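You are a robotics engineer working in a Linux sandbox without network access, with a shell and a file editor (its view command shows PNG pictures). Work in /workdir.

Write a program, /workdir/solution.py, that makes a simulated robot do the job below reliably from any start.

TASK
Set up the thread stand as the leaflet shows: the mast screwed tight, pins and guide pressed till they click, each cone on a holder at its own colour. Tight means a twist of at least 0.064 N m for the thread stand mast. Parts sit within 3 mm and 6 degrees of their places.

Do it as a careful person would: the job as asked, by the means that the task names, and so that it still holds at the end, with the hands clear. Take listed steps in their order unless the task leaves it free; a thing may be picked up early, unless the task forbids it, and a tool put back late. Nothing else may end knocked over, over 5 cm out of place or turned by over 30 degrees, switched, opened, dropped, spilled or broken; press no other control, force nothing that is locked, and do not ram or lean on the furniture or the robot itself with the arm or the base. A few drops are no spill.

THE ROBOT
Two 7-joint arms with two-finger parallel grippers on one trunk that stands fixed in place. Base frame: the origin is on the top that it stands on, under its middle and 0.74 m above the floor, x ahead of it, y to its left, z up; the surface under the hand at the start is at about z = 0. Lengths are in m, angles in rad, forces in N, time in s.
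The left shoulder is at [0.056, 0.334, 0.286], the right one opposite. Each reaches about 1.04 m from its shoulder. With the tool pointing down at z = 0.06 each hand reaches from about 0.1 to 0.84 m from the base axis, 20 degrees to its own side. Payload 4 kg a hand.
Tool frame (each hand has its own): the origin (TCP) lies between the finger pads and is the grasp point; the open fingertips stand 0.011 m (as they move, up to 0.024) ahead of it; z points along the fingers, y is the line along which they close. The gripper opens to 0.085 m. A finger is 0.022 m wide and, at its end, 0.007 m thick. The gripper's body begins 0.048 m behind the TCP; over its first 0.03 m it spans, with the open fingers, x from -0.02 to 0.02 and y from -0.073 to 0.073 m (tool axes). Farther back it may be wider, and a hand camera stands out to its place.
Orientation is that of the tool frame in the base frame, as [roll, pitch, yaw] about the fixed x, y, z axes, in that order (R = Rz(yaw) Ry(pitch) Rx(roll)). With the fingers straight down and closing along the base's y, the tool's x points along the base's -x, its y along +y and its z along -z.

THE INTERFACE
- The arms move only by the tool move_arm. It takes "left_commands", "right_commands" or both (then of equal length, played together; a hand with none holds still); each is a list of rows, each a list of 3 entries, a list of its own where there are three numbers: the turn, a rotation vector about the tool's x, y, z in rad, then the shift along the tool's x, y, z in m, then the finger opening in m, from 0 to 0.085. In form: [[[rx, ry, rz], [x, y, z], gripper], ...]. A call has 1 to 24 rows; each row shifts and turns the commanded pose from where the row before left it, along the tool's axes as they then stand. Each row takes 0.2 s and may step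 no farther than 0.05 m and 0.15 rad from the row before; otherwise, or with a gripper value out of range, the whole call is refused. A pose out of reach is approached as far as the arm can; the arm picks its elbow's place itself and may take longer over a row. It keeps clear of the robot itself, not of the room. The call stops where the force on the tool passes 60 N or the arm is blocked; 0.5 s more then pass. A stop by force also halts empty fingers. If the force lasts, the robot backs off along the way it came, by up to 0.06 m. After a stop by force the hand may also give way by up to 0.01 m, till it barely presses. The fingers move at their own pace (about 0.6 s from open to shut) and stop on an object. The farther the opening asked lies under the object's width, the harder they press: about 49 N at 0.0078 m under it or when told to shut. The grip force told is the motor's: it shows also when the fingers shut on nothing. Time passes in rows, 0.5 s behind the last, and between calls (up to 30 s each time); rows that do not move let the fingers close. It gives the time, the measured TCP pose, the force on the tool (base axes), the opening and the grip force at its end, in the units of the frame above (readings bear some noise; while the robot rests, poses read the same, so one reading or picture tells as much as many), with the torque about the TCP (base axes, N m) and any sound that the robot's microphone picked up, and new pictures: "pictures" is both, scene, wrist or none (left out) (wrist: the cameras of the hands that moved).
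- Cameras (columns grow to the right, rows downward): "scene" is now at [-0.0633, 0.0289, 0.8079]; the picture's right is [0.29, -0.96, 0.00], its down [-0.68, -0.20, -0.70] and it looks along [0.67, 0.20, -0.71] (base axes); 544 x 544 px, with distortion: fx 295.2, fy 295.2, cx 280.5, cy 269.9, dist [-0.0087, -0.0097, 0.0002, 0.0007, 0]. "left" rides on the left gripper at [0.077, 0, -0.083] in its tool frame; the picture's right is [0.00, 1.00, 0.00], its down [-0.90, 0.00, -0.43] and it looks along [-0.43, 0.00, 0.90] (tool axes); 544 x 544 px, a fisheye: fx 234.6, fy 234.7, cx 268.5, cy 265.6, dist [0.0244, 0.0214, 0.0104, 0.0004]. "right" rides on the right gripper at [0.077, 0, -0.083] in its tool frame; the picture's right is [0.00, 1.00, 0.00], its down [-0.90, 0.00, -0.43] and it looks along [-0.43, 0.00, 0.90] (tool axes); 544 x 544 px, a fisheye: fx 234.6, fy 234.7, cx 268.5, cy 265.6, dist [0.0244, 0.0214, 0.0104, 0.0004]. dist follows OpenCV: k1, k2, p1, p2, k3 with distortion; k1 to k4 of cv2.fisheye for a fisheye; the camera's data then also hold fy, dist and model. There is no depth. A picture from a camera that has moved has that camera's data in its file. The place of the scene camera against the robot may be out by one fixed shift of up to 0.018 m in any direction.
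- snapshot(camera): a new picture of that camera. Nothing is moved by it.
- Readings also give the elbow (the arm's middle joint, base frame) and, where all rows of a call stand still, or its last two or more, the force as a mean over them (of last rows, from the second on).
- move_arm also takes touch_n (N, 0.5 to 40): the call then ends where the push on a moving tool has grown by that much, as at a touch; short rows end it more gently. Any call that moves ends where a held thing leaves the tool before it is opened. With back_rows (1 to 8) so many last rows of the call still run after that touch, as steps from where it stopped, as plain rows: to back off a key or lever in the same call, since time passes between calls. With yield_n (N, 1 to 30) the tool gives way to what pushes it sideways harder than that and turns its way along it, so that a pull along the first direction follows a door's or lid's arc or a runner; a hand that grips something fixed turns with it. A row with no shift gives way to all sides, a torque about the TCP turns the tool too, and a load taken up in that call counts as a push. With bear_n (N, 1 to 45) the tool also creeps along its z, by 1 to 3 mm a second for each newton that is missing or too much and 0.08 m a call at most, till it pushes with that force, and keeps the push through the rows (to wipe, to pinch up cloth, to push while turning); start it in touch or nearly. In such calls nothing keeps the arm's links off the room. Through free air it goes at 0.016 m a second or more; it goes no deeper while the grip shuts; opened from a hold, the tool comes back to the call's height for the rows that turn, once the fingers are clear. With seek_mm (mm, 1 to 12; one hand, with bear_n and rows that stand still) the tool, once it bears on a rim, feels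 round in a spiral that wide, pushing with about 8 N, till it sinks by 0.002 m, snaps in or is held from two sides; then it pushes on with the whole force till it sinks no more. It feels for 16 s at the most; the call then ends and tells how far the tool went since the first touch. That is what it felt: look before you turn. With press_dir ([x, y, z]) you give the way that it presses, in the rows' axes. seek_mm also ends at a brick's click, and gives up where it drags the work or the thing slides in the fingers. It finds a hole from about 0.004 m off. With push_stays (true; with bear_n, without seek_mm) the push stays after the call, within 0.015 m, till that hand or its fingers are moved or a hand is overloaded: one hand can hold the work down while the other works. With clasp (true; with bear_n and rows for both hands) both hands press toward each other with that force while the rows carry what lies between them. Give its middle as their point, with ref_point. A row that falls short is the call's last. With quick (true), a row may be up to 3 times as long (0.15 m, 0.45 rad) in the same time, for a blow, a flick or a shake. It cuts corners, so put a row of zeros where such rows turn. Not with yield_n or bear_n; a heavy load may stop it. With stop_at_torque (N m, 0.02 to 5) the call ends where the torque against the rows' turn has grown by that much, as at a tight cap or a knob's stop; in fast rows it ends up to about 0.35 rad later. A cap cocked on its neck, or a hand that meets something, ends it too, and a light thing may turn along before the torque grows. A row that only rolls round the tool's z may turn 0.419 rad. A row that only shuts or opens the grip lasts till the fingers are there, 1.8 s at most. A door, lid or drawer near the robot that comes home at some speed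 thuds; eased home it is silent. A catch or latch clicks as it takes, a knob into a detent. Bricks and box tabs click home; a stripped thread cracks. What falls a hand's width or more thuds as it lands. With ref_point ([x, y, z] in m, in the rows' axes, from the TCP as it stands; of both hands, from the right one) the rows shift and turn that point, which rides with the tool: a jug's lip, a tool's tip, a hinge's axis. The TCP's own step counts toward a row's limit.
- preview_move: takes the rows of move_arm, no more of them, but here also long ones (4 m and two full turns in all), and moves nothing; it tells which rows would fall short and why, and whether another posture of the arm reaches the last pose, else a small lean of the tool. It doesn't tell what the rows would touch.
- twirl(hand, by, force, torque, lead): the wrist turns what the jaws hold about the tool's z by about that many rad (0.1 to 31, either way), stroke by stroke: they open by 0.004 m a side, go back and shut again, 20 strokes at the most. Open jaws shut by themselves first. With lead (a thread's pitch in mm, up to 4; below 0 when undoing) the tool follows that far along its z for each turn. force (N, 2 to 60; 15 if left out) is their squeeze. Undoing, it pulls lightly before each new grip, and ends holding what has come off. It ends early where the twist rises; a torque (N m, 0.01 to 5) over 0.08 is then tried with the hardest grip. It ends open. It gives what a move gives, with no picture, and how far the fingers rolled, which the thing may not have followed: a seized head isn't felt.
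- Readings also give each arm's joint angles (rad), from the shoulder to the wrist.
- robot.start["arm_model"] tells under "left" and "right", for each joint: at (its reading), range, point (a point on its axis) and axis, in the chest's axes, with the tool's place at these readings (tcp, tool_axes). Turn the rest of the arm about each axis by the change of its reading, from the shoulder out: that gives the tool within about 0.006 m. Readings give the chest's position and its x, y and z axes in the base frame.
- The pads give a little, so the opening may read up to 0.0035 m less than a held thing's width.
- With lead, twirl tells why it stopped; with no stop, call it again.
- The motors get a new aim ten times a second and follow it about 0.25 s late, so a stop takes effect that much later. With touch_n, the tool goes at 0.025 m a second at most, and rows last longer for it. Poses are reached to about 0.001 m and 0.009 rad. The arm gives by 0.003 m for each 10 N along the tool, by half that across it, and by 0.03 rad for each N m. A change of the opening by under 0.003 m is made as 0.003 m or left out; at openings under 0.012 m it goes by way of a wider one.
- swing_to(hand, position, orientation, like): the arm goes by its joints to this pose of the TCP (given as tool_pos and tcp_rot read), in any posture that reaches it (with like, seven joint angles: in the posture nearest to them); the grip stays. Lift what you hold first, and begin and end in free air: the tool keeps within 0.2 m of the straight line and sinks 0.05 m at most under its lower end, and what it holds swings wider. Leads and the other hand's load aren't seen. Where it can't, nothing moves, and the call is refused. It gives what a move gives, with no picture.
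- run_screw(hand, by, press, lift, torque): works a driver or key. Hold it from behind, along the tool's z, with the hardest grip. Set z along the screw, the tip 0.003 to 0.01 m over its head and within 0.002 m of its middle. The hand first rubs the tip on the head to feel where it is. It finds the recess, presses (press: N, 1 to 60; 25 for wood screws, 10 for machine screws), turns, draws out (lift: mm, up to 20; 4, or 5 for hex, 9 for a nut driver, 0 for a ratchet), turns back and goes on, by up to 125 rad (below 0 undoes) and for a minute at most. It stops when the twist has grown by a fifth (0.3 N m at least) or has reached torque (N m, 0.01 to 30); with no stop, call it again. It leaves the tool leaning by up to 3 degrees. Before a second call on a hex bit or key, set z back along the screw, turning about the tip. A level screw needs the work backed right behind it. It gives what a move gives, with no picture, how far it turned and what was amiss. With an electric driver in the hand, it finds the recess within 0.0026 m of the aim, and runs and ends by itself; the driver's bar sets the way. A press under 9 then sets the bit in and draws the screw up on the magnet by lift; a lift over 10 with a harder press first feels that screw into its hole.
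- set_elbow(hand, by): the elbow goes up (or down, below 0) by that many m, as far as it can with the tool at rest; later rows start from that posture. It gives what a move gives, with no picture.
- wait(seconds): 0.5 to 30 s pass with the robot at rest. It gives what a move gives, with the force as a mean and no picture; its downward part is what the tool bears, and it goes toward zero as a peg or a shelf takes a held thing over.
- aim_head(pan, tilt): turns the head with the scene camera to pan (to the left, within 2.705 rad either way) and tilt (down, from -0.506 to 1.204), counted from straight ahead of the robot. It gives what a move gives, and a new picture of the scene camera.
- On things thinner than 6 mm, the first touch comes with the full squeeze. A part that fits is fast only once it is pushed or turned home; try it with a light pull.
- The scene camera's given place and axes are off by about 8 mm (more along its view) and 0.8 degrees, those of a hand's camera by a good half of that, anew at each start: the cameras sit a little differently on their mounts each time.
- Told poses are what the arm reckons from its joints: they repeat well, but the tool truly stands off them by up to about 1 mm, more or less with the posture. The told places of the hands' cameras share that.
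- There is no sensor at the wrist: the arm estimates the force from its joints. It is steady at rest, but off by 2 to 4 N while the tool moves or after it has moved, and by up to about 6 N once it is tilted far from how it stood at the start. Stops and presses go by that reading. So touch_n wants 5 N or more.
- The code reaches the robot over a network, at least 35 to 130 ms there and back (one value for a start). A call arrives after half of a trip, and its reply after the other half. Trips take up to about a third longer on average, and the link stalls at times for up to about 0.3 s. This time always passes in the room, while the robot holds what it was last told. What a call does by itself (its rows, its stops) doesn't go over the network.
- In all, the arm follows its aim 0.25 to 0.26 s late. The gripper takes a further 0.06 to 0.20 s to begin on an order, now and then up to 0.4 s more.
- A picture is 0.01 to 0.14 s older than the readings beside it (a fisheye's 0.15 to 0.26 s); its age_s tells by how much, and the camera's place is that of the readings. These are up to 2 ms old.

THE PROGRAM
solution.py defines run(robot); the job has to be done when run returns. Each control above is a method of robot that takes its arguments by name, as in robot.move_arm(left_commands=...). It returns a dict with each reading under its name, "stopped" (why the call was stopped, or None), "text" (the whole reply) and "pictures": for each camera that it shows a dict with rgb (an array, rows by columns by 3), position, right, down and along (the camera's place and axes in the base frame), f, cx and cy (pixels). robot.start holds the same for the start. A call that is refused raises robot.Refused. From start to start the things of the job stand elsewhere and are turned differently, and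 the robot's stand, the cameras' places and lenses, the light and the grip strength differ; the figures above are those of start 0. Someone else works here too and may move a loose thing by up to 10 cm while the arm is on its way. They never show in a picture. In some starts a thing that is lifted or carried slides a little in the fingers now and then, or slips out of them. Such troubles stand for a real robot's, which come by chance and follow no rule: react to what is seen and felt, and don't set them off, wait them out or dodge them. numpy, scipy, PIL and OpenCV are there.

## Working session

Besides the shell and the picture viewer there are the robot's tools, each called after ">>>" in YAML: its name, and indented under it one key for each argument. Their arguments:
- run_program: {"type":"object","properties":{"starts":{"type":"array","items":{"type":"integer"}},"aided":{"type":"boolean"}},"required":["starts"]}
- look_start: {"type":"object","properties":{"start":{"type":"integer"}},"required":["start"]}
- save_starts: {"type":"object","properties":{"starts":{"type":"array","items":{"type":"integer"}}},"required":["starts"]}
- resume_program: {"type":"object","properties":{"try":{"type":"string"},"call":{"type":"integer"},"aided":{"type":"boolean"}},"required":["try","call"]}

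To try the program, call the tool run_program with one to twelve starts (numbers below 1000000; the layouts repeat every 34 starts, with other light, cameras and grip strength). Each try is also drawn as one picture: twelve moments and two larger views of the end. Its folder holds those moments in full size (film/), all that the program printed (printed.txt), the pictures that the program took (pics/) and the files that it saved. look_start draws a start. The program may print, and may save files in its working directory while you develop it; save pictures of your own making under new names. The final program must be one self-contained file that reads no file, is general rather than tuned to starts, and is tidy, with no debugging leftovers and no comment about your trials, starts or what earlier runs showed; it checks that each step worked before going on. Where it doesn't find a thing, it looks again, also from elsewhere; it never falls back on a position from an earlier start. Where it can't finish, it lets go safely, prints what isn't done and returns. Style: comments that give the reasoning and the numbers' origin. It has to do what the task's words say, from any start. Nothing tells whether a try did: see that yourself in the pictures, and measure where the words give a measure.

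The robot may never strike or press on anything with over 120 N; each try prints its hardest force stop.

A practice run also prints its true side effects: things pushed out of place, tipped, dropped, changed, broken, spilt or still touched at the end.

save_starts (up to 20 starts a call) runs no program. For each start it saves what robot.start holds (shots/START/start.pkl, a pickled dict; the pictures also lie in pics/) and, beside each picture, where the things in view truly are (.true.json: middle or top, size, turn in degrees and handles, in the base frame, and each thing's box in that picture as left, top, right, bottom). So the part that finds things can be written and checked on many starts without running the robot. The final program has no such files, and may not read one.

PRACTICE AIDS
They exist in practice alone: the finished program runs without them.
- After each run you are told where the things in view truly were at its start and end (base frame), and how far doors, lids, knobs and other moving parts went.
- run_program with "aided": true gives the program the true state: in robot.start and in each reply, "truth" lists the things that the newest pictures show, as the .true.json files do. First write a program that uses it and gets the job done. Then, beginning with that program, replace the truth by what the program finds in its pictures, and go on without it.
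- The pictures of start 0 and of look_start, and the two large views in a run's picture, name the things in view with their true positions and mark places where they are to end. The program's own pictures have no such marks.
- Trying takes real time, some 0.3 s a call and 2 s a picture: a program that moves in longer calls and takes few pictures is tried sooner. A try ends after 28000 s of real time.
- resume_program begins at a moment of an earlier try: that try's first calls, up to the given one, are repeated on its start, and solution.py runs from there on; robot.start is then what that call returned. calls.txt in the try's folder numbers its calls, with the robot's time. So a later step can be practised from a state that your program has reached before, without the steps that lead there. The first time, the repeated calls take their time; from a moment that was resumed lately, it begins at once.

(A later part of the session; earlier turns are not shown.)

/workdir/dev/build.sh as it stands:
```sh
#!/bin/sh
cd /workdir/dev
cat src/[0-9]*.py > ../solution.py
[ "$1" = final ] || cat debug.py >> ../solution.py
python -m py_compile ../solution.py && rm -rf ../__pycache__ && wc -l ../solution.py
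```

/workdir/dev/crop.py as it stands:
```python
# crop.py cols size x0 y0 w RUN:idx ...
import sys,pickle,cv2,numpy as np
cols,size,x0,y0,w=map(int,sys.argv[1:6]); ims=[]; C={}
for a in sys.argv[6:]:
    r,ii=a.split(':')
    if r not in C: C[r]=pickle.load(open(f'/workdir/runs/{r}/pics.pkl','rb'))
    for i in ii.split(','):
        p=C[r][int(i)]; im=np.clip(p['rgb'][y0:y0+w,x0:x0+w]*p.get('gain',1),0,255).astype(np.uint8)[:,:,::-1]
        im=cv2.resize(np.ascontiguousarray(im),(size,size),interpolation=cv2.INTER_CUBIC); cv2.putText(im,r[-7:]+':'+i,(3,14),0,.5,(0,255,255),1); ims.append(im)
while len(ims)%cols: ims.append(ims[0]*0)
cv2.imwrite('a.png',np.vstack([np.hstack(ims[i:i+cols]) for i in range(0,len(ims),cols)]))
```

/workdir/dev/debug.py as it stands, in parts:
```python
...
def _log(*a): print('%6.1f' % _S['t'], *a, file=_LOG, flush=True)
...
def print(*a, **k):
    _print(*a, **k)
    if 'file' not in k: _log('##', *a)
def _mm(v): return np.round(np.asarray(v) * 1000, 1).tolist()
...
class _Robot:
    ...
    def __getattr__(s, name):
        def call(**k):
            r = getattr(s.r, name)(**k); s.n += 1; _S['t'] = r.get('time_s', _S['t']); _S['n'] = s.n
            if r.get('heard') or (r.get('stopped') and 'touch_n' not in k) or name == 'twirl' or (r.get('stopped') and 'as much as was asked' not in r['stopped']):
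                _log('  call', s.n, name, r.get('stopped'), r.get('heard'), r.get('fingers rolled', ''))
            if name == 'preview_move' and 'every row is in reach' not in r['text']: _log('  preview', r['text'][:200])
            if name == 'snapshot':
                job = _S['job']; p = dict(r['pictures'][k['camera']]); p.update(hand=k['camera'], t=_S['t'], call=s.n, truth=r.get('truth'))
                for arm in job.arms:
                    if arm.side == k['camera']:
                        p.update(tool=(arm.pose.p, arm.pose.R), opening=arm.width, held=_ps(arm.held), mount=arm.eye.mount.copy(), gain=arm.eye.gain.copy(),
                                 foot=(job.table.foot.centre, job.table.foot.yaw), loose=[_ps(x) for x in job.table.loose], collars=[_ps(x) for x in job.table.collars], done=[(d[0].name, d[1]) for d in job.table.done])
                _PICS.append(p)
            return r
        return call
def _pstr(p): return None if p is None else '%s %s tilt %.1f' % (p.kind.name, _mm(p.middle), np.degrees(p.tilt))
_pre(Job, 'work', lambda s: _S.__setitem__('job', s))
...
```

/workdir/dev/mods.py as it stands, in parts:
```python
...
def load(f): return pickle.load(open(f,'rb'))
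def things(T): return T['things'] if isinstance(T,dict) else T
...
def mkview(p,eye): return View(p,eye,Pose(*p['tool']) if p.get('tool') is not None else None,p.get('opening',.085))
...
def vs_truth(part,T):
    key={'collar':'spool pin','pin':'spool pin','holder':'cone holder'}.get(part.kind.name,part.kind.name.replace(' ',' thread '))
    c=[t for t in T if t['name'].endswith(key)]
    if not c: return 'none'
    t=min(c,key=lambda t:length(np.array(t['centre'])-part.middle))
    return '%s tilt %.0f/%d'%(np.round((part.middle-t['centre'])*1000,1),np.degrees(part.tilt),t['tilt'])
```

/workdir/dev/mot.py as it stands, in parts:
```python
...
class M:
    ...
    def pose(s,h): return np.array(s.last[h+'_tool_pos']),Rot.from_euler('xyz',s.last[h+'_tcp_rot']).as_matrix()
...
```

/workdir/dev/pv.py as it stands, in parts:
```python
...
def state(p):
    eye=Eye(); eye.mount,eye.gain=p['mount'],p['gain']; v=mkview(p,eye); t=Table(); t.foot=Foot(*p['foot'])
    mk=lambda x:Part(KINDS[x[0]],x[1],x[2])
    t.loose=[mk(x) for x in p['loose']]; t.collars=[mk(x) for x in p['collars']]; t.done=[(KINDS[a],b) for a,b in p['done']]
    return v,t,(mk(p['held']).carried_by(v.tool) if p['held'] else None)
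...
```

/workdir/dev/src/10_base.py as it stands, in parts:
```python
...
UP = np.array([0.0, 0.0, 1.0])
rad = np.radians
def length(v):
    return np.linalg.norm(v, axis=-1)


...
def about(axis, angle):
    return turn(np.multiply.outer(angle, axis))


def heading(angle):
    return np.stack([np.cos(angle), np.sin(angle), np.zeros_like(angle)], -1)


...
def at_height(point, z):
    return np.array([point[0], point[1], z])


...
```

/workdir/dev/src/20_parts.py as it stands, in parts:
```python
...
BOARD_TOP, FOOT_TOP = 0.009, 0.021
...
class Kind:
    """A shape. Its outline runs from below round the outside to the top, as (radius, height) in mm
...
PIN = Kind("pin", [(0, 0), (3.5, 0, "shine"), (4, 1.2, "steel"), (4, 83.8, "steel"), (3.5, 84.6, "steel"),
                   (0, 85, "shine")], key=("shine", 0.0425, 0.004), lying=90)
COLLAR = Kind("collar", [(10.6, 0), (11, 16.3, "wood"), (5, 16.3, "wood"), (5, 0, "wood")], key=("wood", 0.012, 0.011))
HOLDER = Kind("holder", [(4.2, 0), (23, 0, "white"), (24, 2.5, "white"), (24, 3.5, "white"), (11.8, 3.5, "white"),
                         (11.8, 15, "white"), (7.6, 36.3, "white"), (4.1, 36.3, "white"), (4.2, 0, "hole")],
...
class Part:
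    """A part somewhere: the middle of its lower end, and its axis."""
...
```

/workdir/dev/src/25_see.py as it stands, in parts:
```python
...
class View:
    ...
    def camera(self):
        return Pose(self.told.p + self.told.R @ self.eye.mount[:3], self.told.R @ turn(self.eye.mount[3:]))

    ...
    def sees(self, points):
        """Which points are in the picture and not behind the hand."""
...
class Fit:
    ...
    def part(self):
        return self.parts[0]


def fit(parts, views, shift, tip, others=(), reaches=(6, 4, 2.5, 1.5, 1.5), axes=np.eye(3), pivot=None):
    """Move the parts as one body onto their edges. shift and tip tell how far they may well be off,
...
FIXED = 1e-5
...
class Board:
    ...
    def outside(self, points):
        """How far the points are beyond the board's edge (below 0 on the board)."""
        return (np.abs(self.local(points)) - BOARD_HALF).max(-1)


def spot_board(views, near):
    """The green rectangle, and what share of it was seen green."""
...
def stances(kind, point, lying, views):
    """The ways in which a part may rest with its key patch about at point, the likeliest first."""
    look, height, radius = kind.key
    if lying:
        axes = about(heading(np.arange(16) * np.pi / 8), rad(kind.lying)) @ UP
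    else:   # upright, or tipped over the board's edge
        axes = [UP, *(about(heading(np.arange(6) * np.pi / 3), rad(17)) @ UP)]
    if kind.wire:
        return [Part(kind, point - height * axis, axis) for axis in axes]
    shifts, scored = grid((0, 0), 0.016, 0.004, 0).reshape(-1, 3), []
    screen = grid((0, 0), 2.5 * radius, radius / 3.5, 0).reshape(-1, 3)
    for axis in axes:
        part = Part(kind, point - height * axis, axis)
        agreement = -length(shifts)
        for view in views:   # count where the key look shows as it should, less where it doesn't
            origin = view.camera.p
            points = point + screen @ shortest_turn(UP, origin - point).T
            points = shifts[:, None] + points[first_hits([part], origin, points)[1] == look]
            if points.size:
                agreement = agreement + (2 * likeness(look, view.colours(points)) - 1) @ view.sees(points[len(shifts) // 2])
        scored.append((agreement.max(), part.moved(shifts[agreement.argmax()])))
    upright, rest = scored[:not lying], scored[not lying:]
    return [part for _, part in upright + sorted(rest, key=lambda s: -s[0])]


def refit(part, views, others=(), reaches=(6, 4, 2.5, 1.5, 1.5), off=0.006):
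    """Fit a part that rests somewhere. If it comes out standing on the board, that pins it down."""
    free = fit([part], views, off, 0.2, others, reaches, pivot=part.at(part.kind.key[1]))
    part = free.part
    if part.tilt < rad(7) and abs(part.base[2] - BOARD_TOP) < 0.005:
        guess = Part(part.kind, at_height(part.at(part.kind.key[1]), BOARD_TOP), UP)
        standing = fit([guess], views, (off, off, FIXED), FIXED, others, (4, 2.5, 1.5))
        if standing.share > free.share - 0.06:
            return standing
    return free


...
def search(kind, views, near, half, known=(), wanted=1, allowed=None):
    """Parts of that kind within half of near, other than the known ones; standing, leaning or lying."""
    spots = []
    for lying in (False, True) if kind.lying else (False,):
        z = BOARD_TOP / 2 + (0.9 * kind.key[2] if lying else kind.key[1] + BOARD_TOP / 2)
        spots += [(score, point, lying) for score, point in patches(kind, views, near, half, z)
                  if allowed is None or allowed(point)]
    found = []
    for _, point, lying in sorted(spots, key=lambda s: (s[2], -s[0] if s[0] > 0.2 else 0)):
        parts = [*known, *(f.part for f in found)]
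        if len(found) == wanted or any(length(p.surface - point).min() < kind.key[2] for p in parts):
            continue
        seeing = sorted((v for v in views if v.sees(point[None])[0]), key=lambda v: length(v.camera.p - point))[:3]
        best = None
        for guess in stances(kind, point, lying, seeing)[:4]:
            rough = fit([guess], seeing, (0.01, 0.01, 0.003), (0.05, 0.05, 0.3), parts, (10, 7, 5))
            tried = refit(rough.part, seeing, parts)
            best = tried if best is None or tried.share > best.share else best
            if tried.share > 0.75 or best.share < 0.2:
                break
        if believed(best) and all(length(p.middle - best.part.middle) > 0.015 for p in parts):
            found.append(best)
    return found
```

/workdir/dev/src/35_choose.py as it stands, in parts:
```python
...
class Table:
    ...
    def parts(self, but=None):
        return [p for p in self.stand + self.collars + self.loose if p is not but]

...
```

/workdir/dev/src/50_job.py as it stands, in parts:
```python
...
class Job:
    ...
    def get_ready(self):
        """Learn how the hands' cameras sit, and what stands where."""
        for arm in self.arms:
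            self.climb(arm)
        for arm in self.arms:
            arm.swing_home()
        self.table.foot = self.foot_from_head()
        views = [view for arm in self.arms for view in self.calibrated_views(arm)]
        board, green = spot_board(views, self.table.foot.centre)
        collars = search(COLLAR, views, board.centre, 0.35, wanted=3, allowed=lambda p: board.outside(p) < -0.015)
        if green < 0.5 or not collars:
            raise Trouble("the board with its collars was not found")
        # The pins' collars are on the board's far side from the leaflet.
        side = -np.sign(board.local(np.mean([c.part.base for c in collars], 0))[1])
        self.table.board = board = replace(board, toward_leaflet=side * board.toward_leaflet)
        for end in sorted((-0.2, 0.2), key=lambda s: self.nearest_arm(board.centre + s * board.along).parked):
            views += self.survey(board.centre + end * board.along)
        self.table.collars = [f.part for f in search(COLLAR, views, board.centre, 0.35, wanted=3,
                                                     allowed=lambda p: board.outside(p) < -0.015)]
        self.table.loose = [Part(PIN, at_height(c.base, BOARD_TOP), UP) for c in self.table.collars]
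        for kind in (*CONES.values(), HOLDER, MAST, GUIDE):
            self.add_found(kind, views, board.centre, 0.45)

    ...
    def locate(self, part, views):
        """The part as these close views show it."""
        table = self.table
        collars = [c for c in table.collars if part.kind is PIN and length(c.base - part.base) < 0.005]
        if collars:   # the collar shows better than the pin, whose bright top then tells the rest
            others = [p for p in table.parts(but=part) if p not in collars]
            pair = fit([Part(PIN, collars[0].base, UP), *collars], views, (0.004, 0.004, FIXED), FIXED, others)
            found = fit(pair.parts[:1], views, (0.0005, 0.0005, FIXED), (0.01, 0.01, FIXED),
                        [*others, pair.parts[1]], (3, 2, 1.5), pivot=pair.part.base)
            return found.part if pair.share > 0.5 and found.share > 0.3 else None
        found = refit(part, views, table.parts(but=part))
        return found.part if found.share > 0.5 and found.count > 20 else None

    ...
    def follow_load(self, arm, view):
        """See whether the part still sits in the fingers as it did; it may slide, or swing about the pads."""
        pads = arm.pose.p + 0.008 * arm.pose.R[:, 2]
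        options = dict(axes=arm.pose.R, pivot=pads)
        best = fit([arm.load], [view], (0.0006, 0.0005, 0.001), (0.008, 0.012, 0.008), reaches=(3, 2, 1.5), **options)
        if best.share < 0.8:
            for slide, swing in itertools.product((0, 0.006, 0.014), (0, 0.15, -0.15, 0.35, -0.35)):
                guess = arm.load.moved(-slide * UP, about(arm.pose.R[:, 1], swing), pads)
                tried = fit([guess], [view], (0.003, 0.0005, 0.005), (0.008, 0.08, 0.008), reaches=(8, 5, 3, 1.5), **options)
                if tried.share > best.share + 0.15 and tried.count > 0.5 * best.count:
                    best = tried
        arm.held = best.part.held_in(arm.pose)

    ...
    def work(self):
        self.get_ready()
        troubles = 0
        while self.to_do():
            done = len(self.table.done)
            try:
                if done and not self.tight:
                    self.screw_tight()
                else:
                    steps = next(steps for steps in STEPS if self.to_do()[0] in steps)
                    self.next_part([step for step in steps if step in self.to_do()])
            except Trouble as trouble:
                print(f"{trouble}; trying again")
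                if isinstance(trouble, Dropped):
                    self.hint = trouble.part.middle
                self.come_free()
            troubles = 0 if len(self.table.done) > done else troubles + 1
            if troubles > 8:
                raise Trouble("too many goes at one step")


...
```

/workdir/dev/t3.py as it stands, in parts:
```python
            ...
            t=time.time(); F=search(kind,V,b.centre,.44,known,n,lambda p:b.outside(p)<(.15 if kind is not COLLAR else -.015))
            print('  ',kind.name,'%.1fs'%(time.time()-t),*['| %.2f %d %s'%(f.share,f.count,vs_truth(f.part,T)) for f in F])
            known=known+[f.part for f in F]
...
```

View /workdir/dev/a.png

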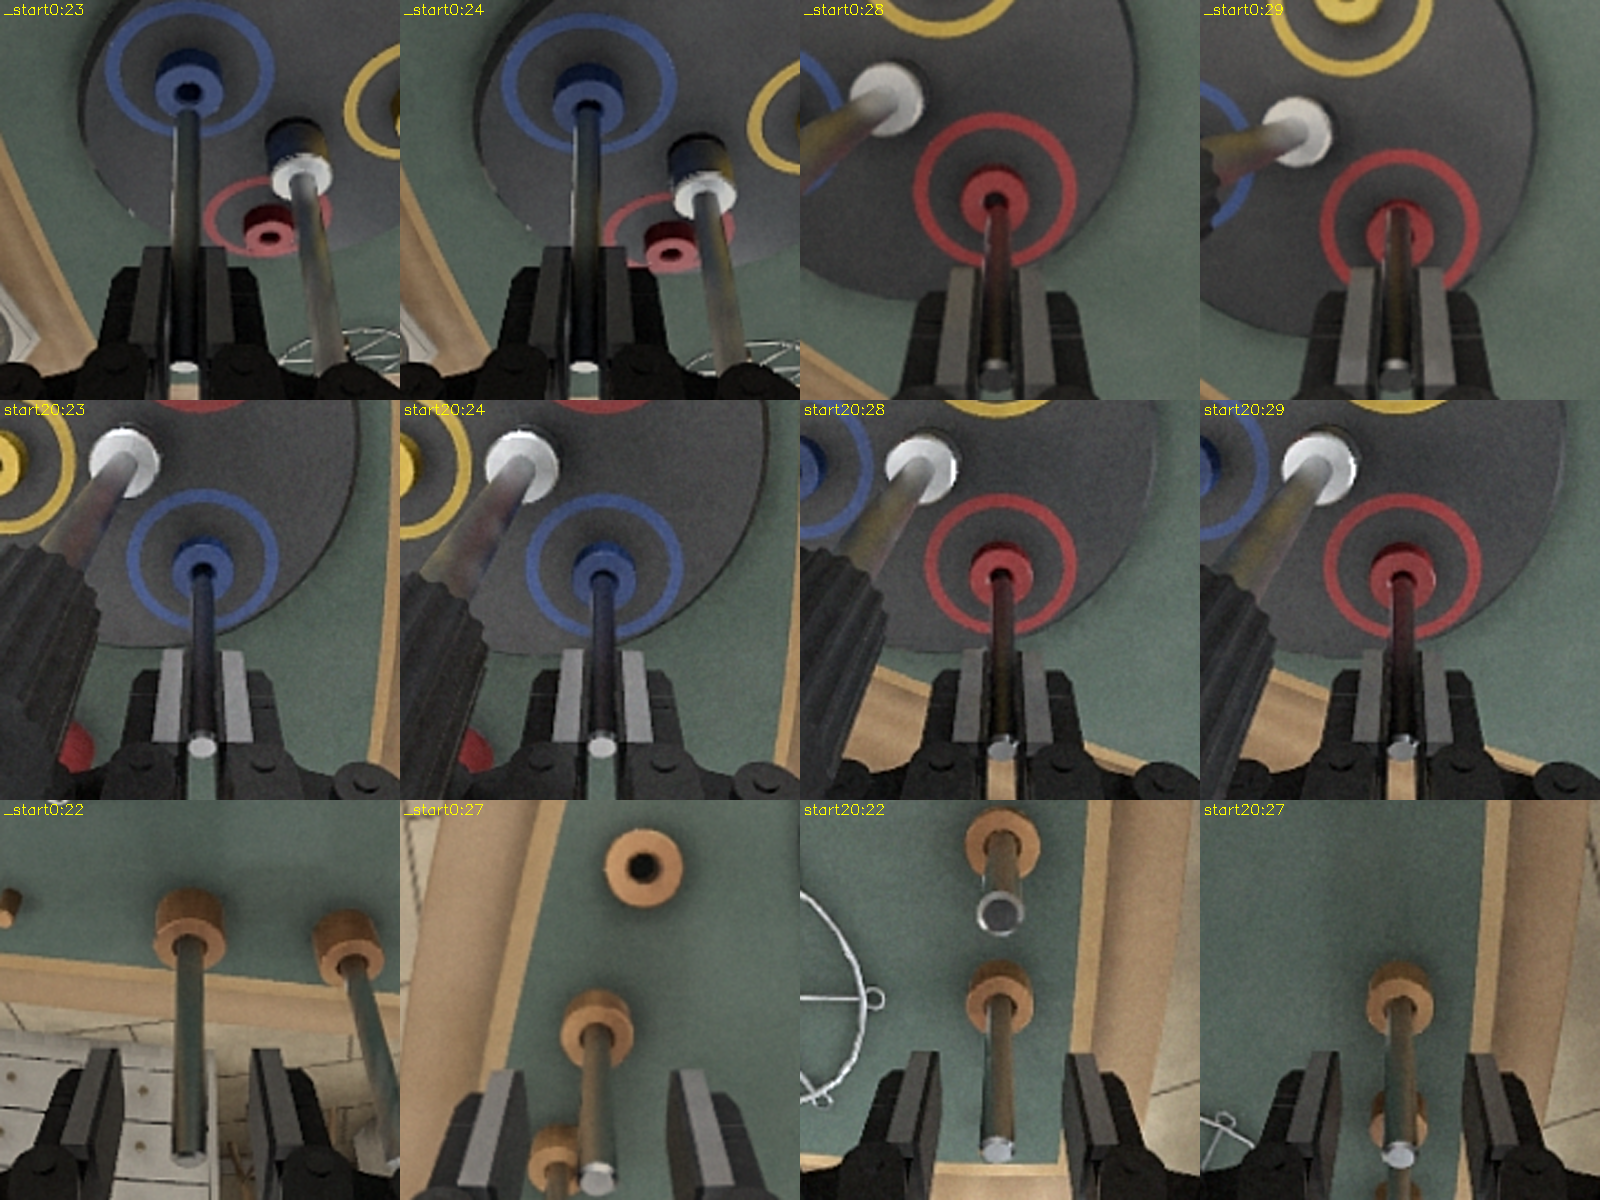

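```bash
cd /workdir/dev; python - <<'E'
from mods import *
P=load('/workdir/runs/019_start0/pics.pkl')
T=P[28]['truth']; print(type(T), T.keys() if isinstance(T,dict) else '')
for t in things(T): print(t)
for t in things(P[34]['truth']):
    if 'pin' in t['name']: print(t)
E
python crop.py 4 400 150 100 250 019_start0:32,33,34,35 019_start20:33,34,35,36 019_start2:12,13,14 019_start10:21
```

```text
<class 'list'> 
{'name': 'thread stand foot', 'centre': [0.469, 0.041, 0.023], 'size': [0.176, 0.176, 0.028], 'yaw': 156.0, 'tilt': 0, 'foot_top_z': [0.009, 0.037]}
{'name': 'cone holder', 'centre': [0.523, 0.225, 0.027], 'size': [0.048, 0.048, 0.036], 'yaw': -39.0, 'tilt': 0, 'foot_top_z': [0.009, 0.045]}
{'name': 'red thread cone', 'centre': [0.407, 0.212, 0.048], 'size': [0.048, 0.048, 0.078], 'yaw': 135.0, 'tilt': 0, 'foot_top_z': [0.009, 0.087]}
{'name': 'cone holder', 'centre': [0.449, 0.282, 0.027], 'size': [0.048, 0.048, 0.036], 'yaw': 135.0, 'tilt': 0, 'foot_top_z': [0.009, 0.045]}
{'name': 'yellow thread cone', 'centre': [0.3, 0.281, 0.048], 'size': [0.048, 0.048, 0.078], 'yaw': -49.0, 'tilt': 0, 'foot_top_z': [0.009, 0.087]}
{'name': 'cone holder', 'centre': [0.43, 0.374, 0.024], 'size': [0.048, 0.048, 0.036], 'yaw': 74.0, 'tilt': 15, 'foot_top_z': [-0.002, 0.05]}
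{'name': 'blue thread cone', 'centre': [0.32, 0.188, 0.048], 'size': [0.048, 0.048, 0.078], 'yaw': 135.0, 'tilt': 0, 'foot_top_z': [0.009, 0.087]}
{'name': 'thread stand mast', 'centre': [0.469, 0.041, 0.105], 'size': [0.024, 0.024, 0.16], 'yaw': 142.0, 'tilt': 0, 'foot_top_z': [0.025, 0.185]}
{'name': 'spool pin', 'centre': [0.653, 0.084, 0.052], 'size': [0.008, 0.008, 0.085], 'yaw': 135.0, 'tilt': 0, 'foot_top_z': [0.009, 0.094]}
{'name': 'spool pin', 'centre': [0.5, -0.001, 0.084], 'size': [0.008, 0.008, 0.085], 'yaw': -109.0, 'tilt': 0, 'foot_top_z': [0.042, 0.127]}
{'name': 'spool pin', 'centre': [0.417, 0.036, 0.063], 'size': [0.008, 0.008, 0.085], 'yaw': 33.0, 'tilt': 1, 'foot_top_z': [0.02, 0.105]}
{'name': 'thread guide', 'centre': [0.687, -0.086, 0.018], 'size': [0.109, 0.109, 0.019], 'yaw': -109.0, 'tilt': 0, 'foot_top_z': [0.008, 0.027]}
{'name': 'thread stand project board', 'centre': [0.49, 0.062, 0.013], 'size': [0.6, 0.33, 0.025], 'yaw': 135.0, 'tilt': 0, 'foot_top_z': [0.0, 0.025]}
{'name': 'thread stand leaflet', 'centre': [0.275, -0.161, 0.133], 'size': [0.42, 0.193, 0.265], 'yaw': 138.0, 'tilt': 0, 'foot_top_z': [0.0, 0.265]}
{'name': 'spool pin', 'centre': [0.653, 0.084, 0.052], 'size': [0.008, 0.008, 0.085], 'yaw': 135.0, 'tilt': 0, 'foot_top_z': [0.009, 0.094]}
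{'name': 'spool pin', 'centre': [0.479, -0.035, 0.024], 'size': [0.008, 0.008, 0.085], 'yaw': 24.0, 'tilt': 90, 'foot_top_z': [0.018, 0.03]}
{'name': 'spool pin', 'centre': [0.417, 0.036, 0.063], 'size': [0.008, 0.008, 0.085], 'yaw': 33.0, 'tilt': 1, 'foot_top_z': [0.02, 0.105]}
```

View /workdir/dev/a.png

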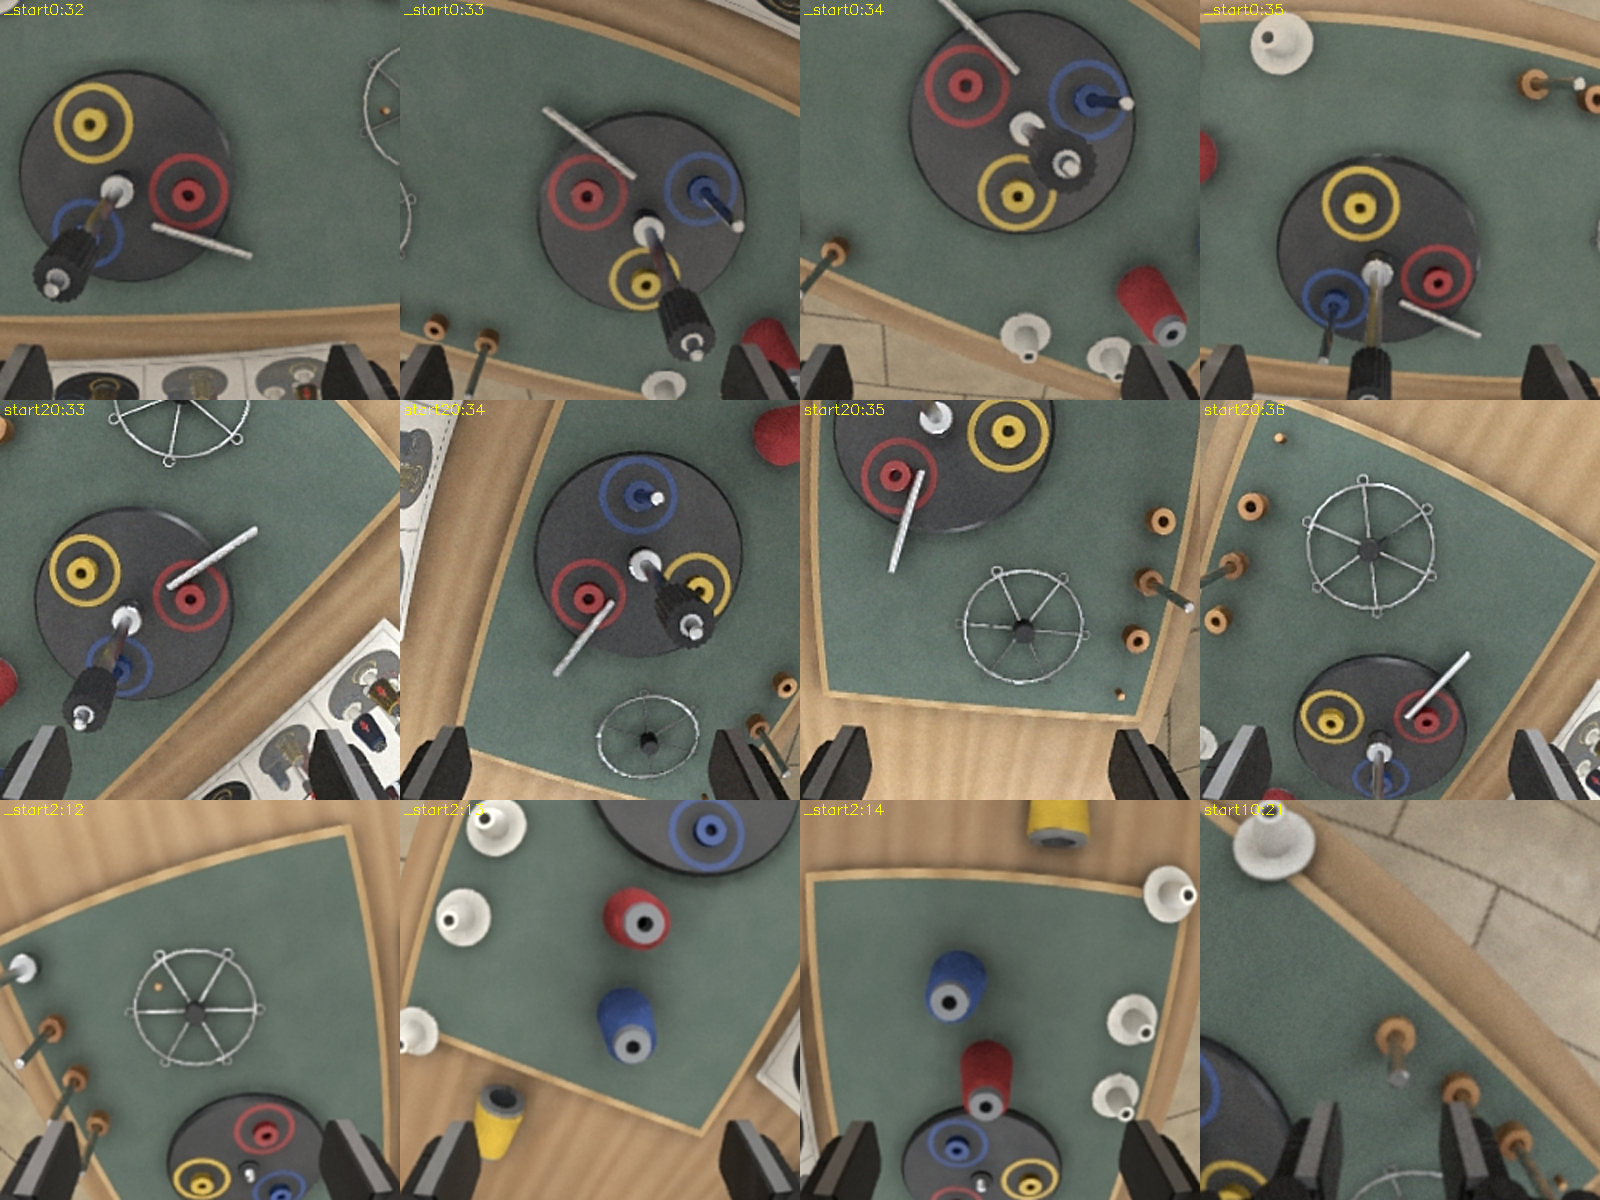

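```bash
cd /workdir/dev; cat > ed.py <<'E'
def sub(p,a,b,n=1):
    p='/workdir/dev/'+(p if '.' in p else [f for f in __import__('glob').glob('src/'+p+'*',root_dir='/workdir/dev')][0])
    s=open(p).read(); assert s.count(a)==n,(p,a,s.count(a)); open(p,'w').write(s.replace(a,b))
def between(p,a,b,new):
    p='/workdir/dev/'+(p if '.' in p else [f for f in __import__('glob').glob('src/'+p+'*',root_dir='/workdir/dev')][0])
    s=open(p).read(); assert s.count(a)==1,(p,a,s.count(a)); i=s.index(a); j=s.index(b,i+1) if b else len(s); open(p,'w').write(s[:i]+new+s[j:])
E
python - <<'E'
from ed import *
sub('20','''COLLAR = Kind("collar", [(10.6, 0), (11, 16.3, "wood"), (5, 16.3, "wood"), (5, 0, "wood")], key=("wood", 0.012, 0.011))
''','''COLLAR = Kind("collar", [(10.6, 0), (11, 16.3, "wood"), (5, 16.3, "wood"), (5, 0, "wood")])
COLLARED = Kind("pin in its collar", [(10.6, 0), (11, 16.3, "wood"), (4, 16.3, "wood"), (4, 85, "steel"), (0, 85, "top")],
                key=("wood", 0.012, 0.011))
''')
sub('25','''    else:   # upright, or tipped over the board's edge
        axes = [UP, *(about(heading(np.arange(6) * np.pi / 3), rad(17)) @ UP)]
''','''    else:   # upright, or tipped over the board's edge
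        axes = [UP] if kind is COLLARED else [UP, *(about(heading(np.arange(6) * np.pi / 3), rad(17)) @ UP)]
''')
sub('25','''    free = fit([part], views, off, 0.2''','''    if part.kind is COLLARED:
        return fit([Part(COLLARED, at_height(part.base, BOARD_TOP), UP)], views, (off, off, FIXED), FIXED, others, reaches)
    free = fit([part], views, off, 0.2''')
sub('50','search(COLLAR, views','search(COLLARED, views',2)
sub('50','''        self.table.collars = [f.part for f in search''','''        self.table.collars = [replace(f.part, kind=COLLAR) for f in search''')
between('50','''        collars = [c for c in table.collars if part.kind is PIN''','''        found = refit(part, views, table.parts(but=part))''','''        for collar in table.collars:   # it shows better than the pin in it
            if part.kind is PIN and length(collar.base - part.base) < 0.005:
                found = refit(replace(collar, kind=COLLARED), views, [p for p in table.parts(but=part) if p is not collar])
                return replace(found.part, kind=PIN) if found.share > 0.5 else None
''')
sub('50','''        pads = arm.pose.p + 0.008''','''        if arm.held.kind is PIN:
            return
        pads = arm.pose.p + 0.008''')
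sub('50','troubles > 8','troubles > 1')
sub('debug.py','''                _PICS.append(p)
''','''                _PICS.append(p); _truth(job, r.get('truth') or [])
''')
sub('debug.py','''def _pstr(p)''','''_LAST = {}
def _truth(job, T):
    key = lambda k: {'pin': 'spool pin', 'holder': 'cone holder'}.get(k.name, k.name.replace(' ', ' thread '))
    for arm in job.arms:
        if arm.held:
            c = [t for t in T if t['name'].endswith(key(arm.held.kind))]
            if c:
                t = min(c, key=lambda t: length(t['centre'] - arm.load.middle))
                _log('  TRUE load off', _mm((t['centre'] - arm.load.middle) @ arm.pose.R), 'tilt %d/%.0f' % (t['tilt'], np.degrees(arm.load.tilt)))
    for t in T:
        old = _LAST.setdefault(t['name'], [])
        if old and min(length(np.array(t['centre']) - o) for o in old) > 0.003 and (len(old) >= 3 or t['name'] not in ('spool pin', 'cone holder')):
            if not any(a.held and t['name'].endswith(key(a.held.kind)) for a in job.arms): _log('  TRUE new place', t['name'], t['centre'], 'tilt', t['tilt'], 'yaw', t['yaw'])
        if not old or min(length(np.array(t['centre']) - o) for o in old) > 0.003: old.append(np.array(t['centre']))
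def _pstr(p)''')
E
cat > t8.py <<'E'
from pv import *
for s in (0,20,2,10):
    P=load(f'/workdir/runs/019_start{s}/pics.pkl'); T=[t for p in P[:15] for t in things(p['truth'])]
    eyes={p['hand']:p for p in P[:16] if 'mount' in p}
    V=[]
    for p in P[1:15]:
        p=dict(p,mount=eyes[p['hand']]['mount'],gain=eyes[p['hand']]['gain']); V.append(state(p)[0])
    b,_=spot_board(V,P[14]['foot'][0])
    for vs in (V[:10],V):
        F=search(COLLARED,vs,b.centre,.35,wanted=3,allowed=lambda p:b.outside(p)<-.015)
        print(s,*['| %.2f %d %s'%(f.share,f.count,vs_truth(replace(f.part,kind=PIN),T)) for f in F])
    for i in (21,22,26,27):
        v,t,_=state(P[i]); tp=[x for x in things(P[i]['truth']) if 'pin' in x['name']]
        if not tp: continue
        x=min(tp,key=lambda x:length((x['centre']-v.tool.p)[:2]))
        f=refit(Part(COLLARED,at_height(x['centre'],BOARD_TOP)+[.001,-.001,0],UP),[v])
        print('   ',i,'%.2f %d'%(f.share,f.count),vs_truth(replace(f.part,kind=PIN),T))
E
python t8.py
```

```text
0 | 0.65 69 [ 8.8  0.5 -0.5] tilt 0/0
0
    21 0.94 47 [ 1.1 -0.5 -0.5] tilt 0/0
    22 0.85 62 [ 0.8 -0.3 -0.5] tilt 0/0
    26 0.85 48 [-1.2 -0.2 -0.5] tilt 0/0
    27 0.94 65 [-1.5 -0.3 -0.5] tilt 0/0
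20 | 0.89 81 [-0.6 -0.6 -0.5] tilt 0/0 | 0.92 99 [-0.6 -0.6 -0.5] tilt 0/0 | 0.93 104 [-0.5 -0.7 -0.5] tilt 0/0
20 | 0.88 84 [-0.4 -0.7 -0.5] tilt 0/0 | 0.93 104 [-0.5 -0.7 -0.5] tilt 0/0 | 0.92 99 [-0.6 -0.6 -0.5] tilt 0/0
    21 0.93 44 [-0.1 -0.7 -0.5] tilt 0/0
    22 0.92 59 [-0.2 -0.8 -0.5] tilt 0/0
    26 0.93 44 [ 0.1 -0.7 -0.5] tilt 0/0
    27 0.88 59 [ 0.3 -0.9 -0.5] tilt 0/0
2
2 | 0.66 93 [-0.6  2.3 -0.5] tilt 0/0
    21 0.97 29 [-0.8  2.  -0.5] tilt 0/0
    22 0.83 30 [ 0.   1.8 -0.5] tilt 0/0
    26 0.77 31 [-1.5  0.9 -0.5] tilt 0/0
    27 0.93 30 [-1.3  1.5 -0.5] tilt 0/0
10 | 0.68 88 [ 0.1 -0.1 -0.5] tilt 0/0 | 0.69 101 [ 0.1  0.2 -0.5] tilt 0/0 | 0.82 78 [ 1.7 -0.1 -0.5] tilt 0/0
10 | 0.68 88 [ 0.1 -0.1 -0.5] tilt 0/0 | 0.69 101 [ 0.1  0.2 -0.5] tilt 0/0 | 0.90 81 [ 1.8 -0.1 -0.5] tilt 0/0
    21 0.75 48 [ 1.4 -0.4 -0.5] tilt 0/0
    22 0.82 33 [ 2.  -1.  -0.5] tilt 0/0
    26 0.92 26 [ 2.1 -0.6 -0.5] tilt 0/0
    27 0.81 32 [ 2.3 -0.2 -0.5] tilt 0/0
```

```bash
cd /workdir/dev; python - <<'E'
from ed import *
sub('25','''        seeing = sorted((v for v in views if v.sees(point[None])[0]), key=lambda v: length(v.camera.p - point))[:3]
''','''        seeing = sorted((v for v in views if v.sees(point[None])[0]), key=lambda v: length(v.camera.p - point))
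        seeing = [v for v in seeing if v.eye is seeing[0].eye][:3]   # the two arms disagree by up to 3 mm
''')
sub('t8.py','''    eyes={p['hand']:p for p in P[:16] if 'mount' in p}''','''    eyes={p['hand']:state(p)[0].eye for p in P if 'mount' in p}''')
sub('t8.py','''        p=dict(p,mount=eyes[p['hand']]['mount'],gain=eyes[p['hand']]['gain']); V.append(state(p)[0])''','''        V.append(mkview(p,eyes[p['hand']]))''')
E
python t8.py | grep -v '^ '; ./build.sh
```

```text
0 | 0.93 75 [-0.4 -0.8 -0.5] tilt 0/0 | 0.90 60 [ 1.1 -0.8 -0.5] tilt 0/0 | 0.88 90 [-0.4 -0.3 -0.5] tilt 0/0
0 | 0.89 80 [ 0.8 -0.9 -0.5] tilt 0/0 | 0.93 75 [-0.4 -0.8 -0.5] tilt 0/0 | 0.88 90 [-0.4 -0.3 -0.5] tilt 0/0
20 | 0.91 79 [-0.7 -0.6 -0.5] tilt 0/0 | 0.83 92 [-0.4 -0.6 -0.5] tilt 0/0 | 0.87 95 [-0.3 -0.7 -0.5] tilt 0/0
20 | 0.90 84 [-0.  -0.7 -0.5] tilt 0/0 | 0.88 100 [-0.1 -0.6 -0.5] tilt 0/0 | 0.86 96 [-0.3 -0.7 -0.5] tilt 0/0
2 | 0.91 75 [ 2.3 -1.7 -0.5] tilt 0/0 | 0.90 91 [ 1.4 -0.7 -0.5] tilt 0/0 | 0.95 80 [-0.6  2.2 -0.5] tilt 0/0
2 | 0.91 75 [ 2.3 -1.7 -0.5] tilt 0/0 | 0.90 91 [ 1.4 -0.7 -0.5] tilt 0/0 | 0.94 88 [-0.8  2.2 -0.5] tilt 0/0
10 | 0.85 86 [ 2.   0.3 -0.5] tilt 0/0 | 0.88 98 [ 2.   0.  -0.5] tilt 0/0 | 0.88 76 [ 2.  -0.2 -0.5] tilt 0/0
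10 | 0.85 86 [ 2.   0.3 -0.5] tilt 0/0 | 0.91 100 [ 2.   0.  -0.5] tilt 0/0 | 0.90 81 [ 1.8 -0.1 -0.5] tilt 0/0
1740 ../solution.py
```

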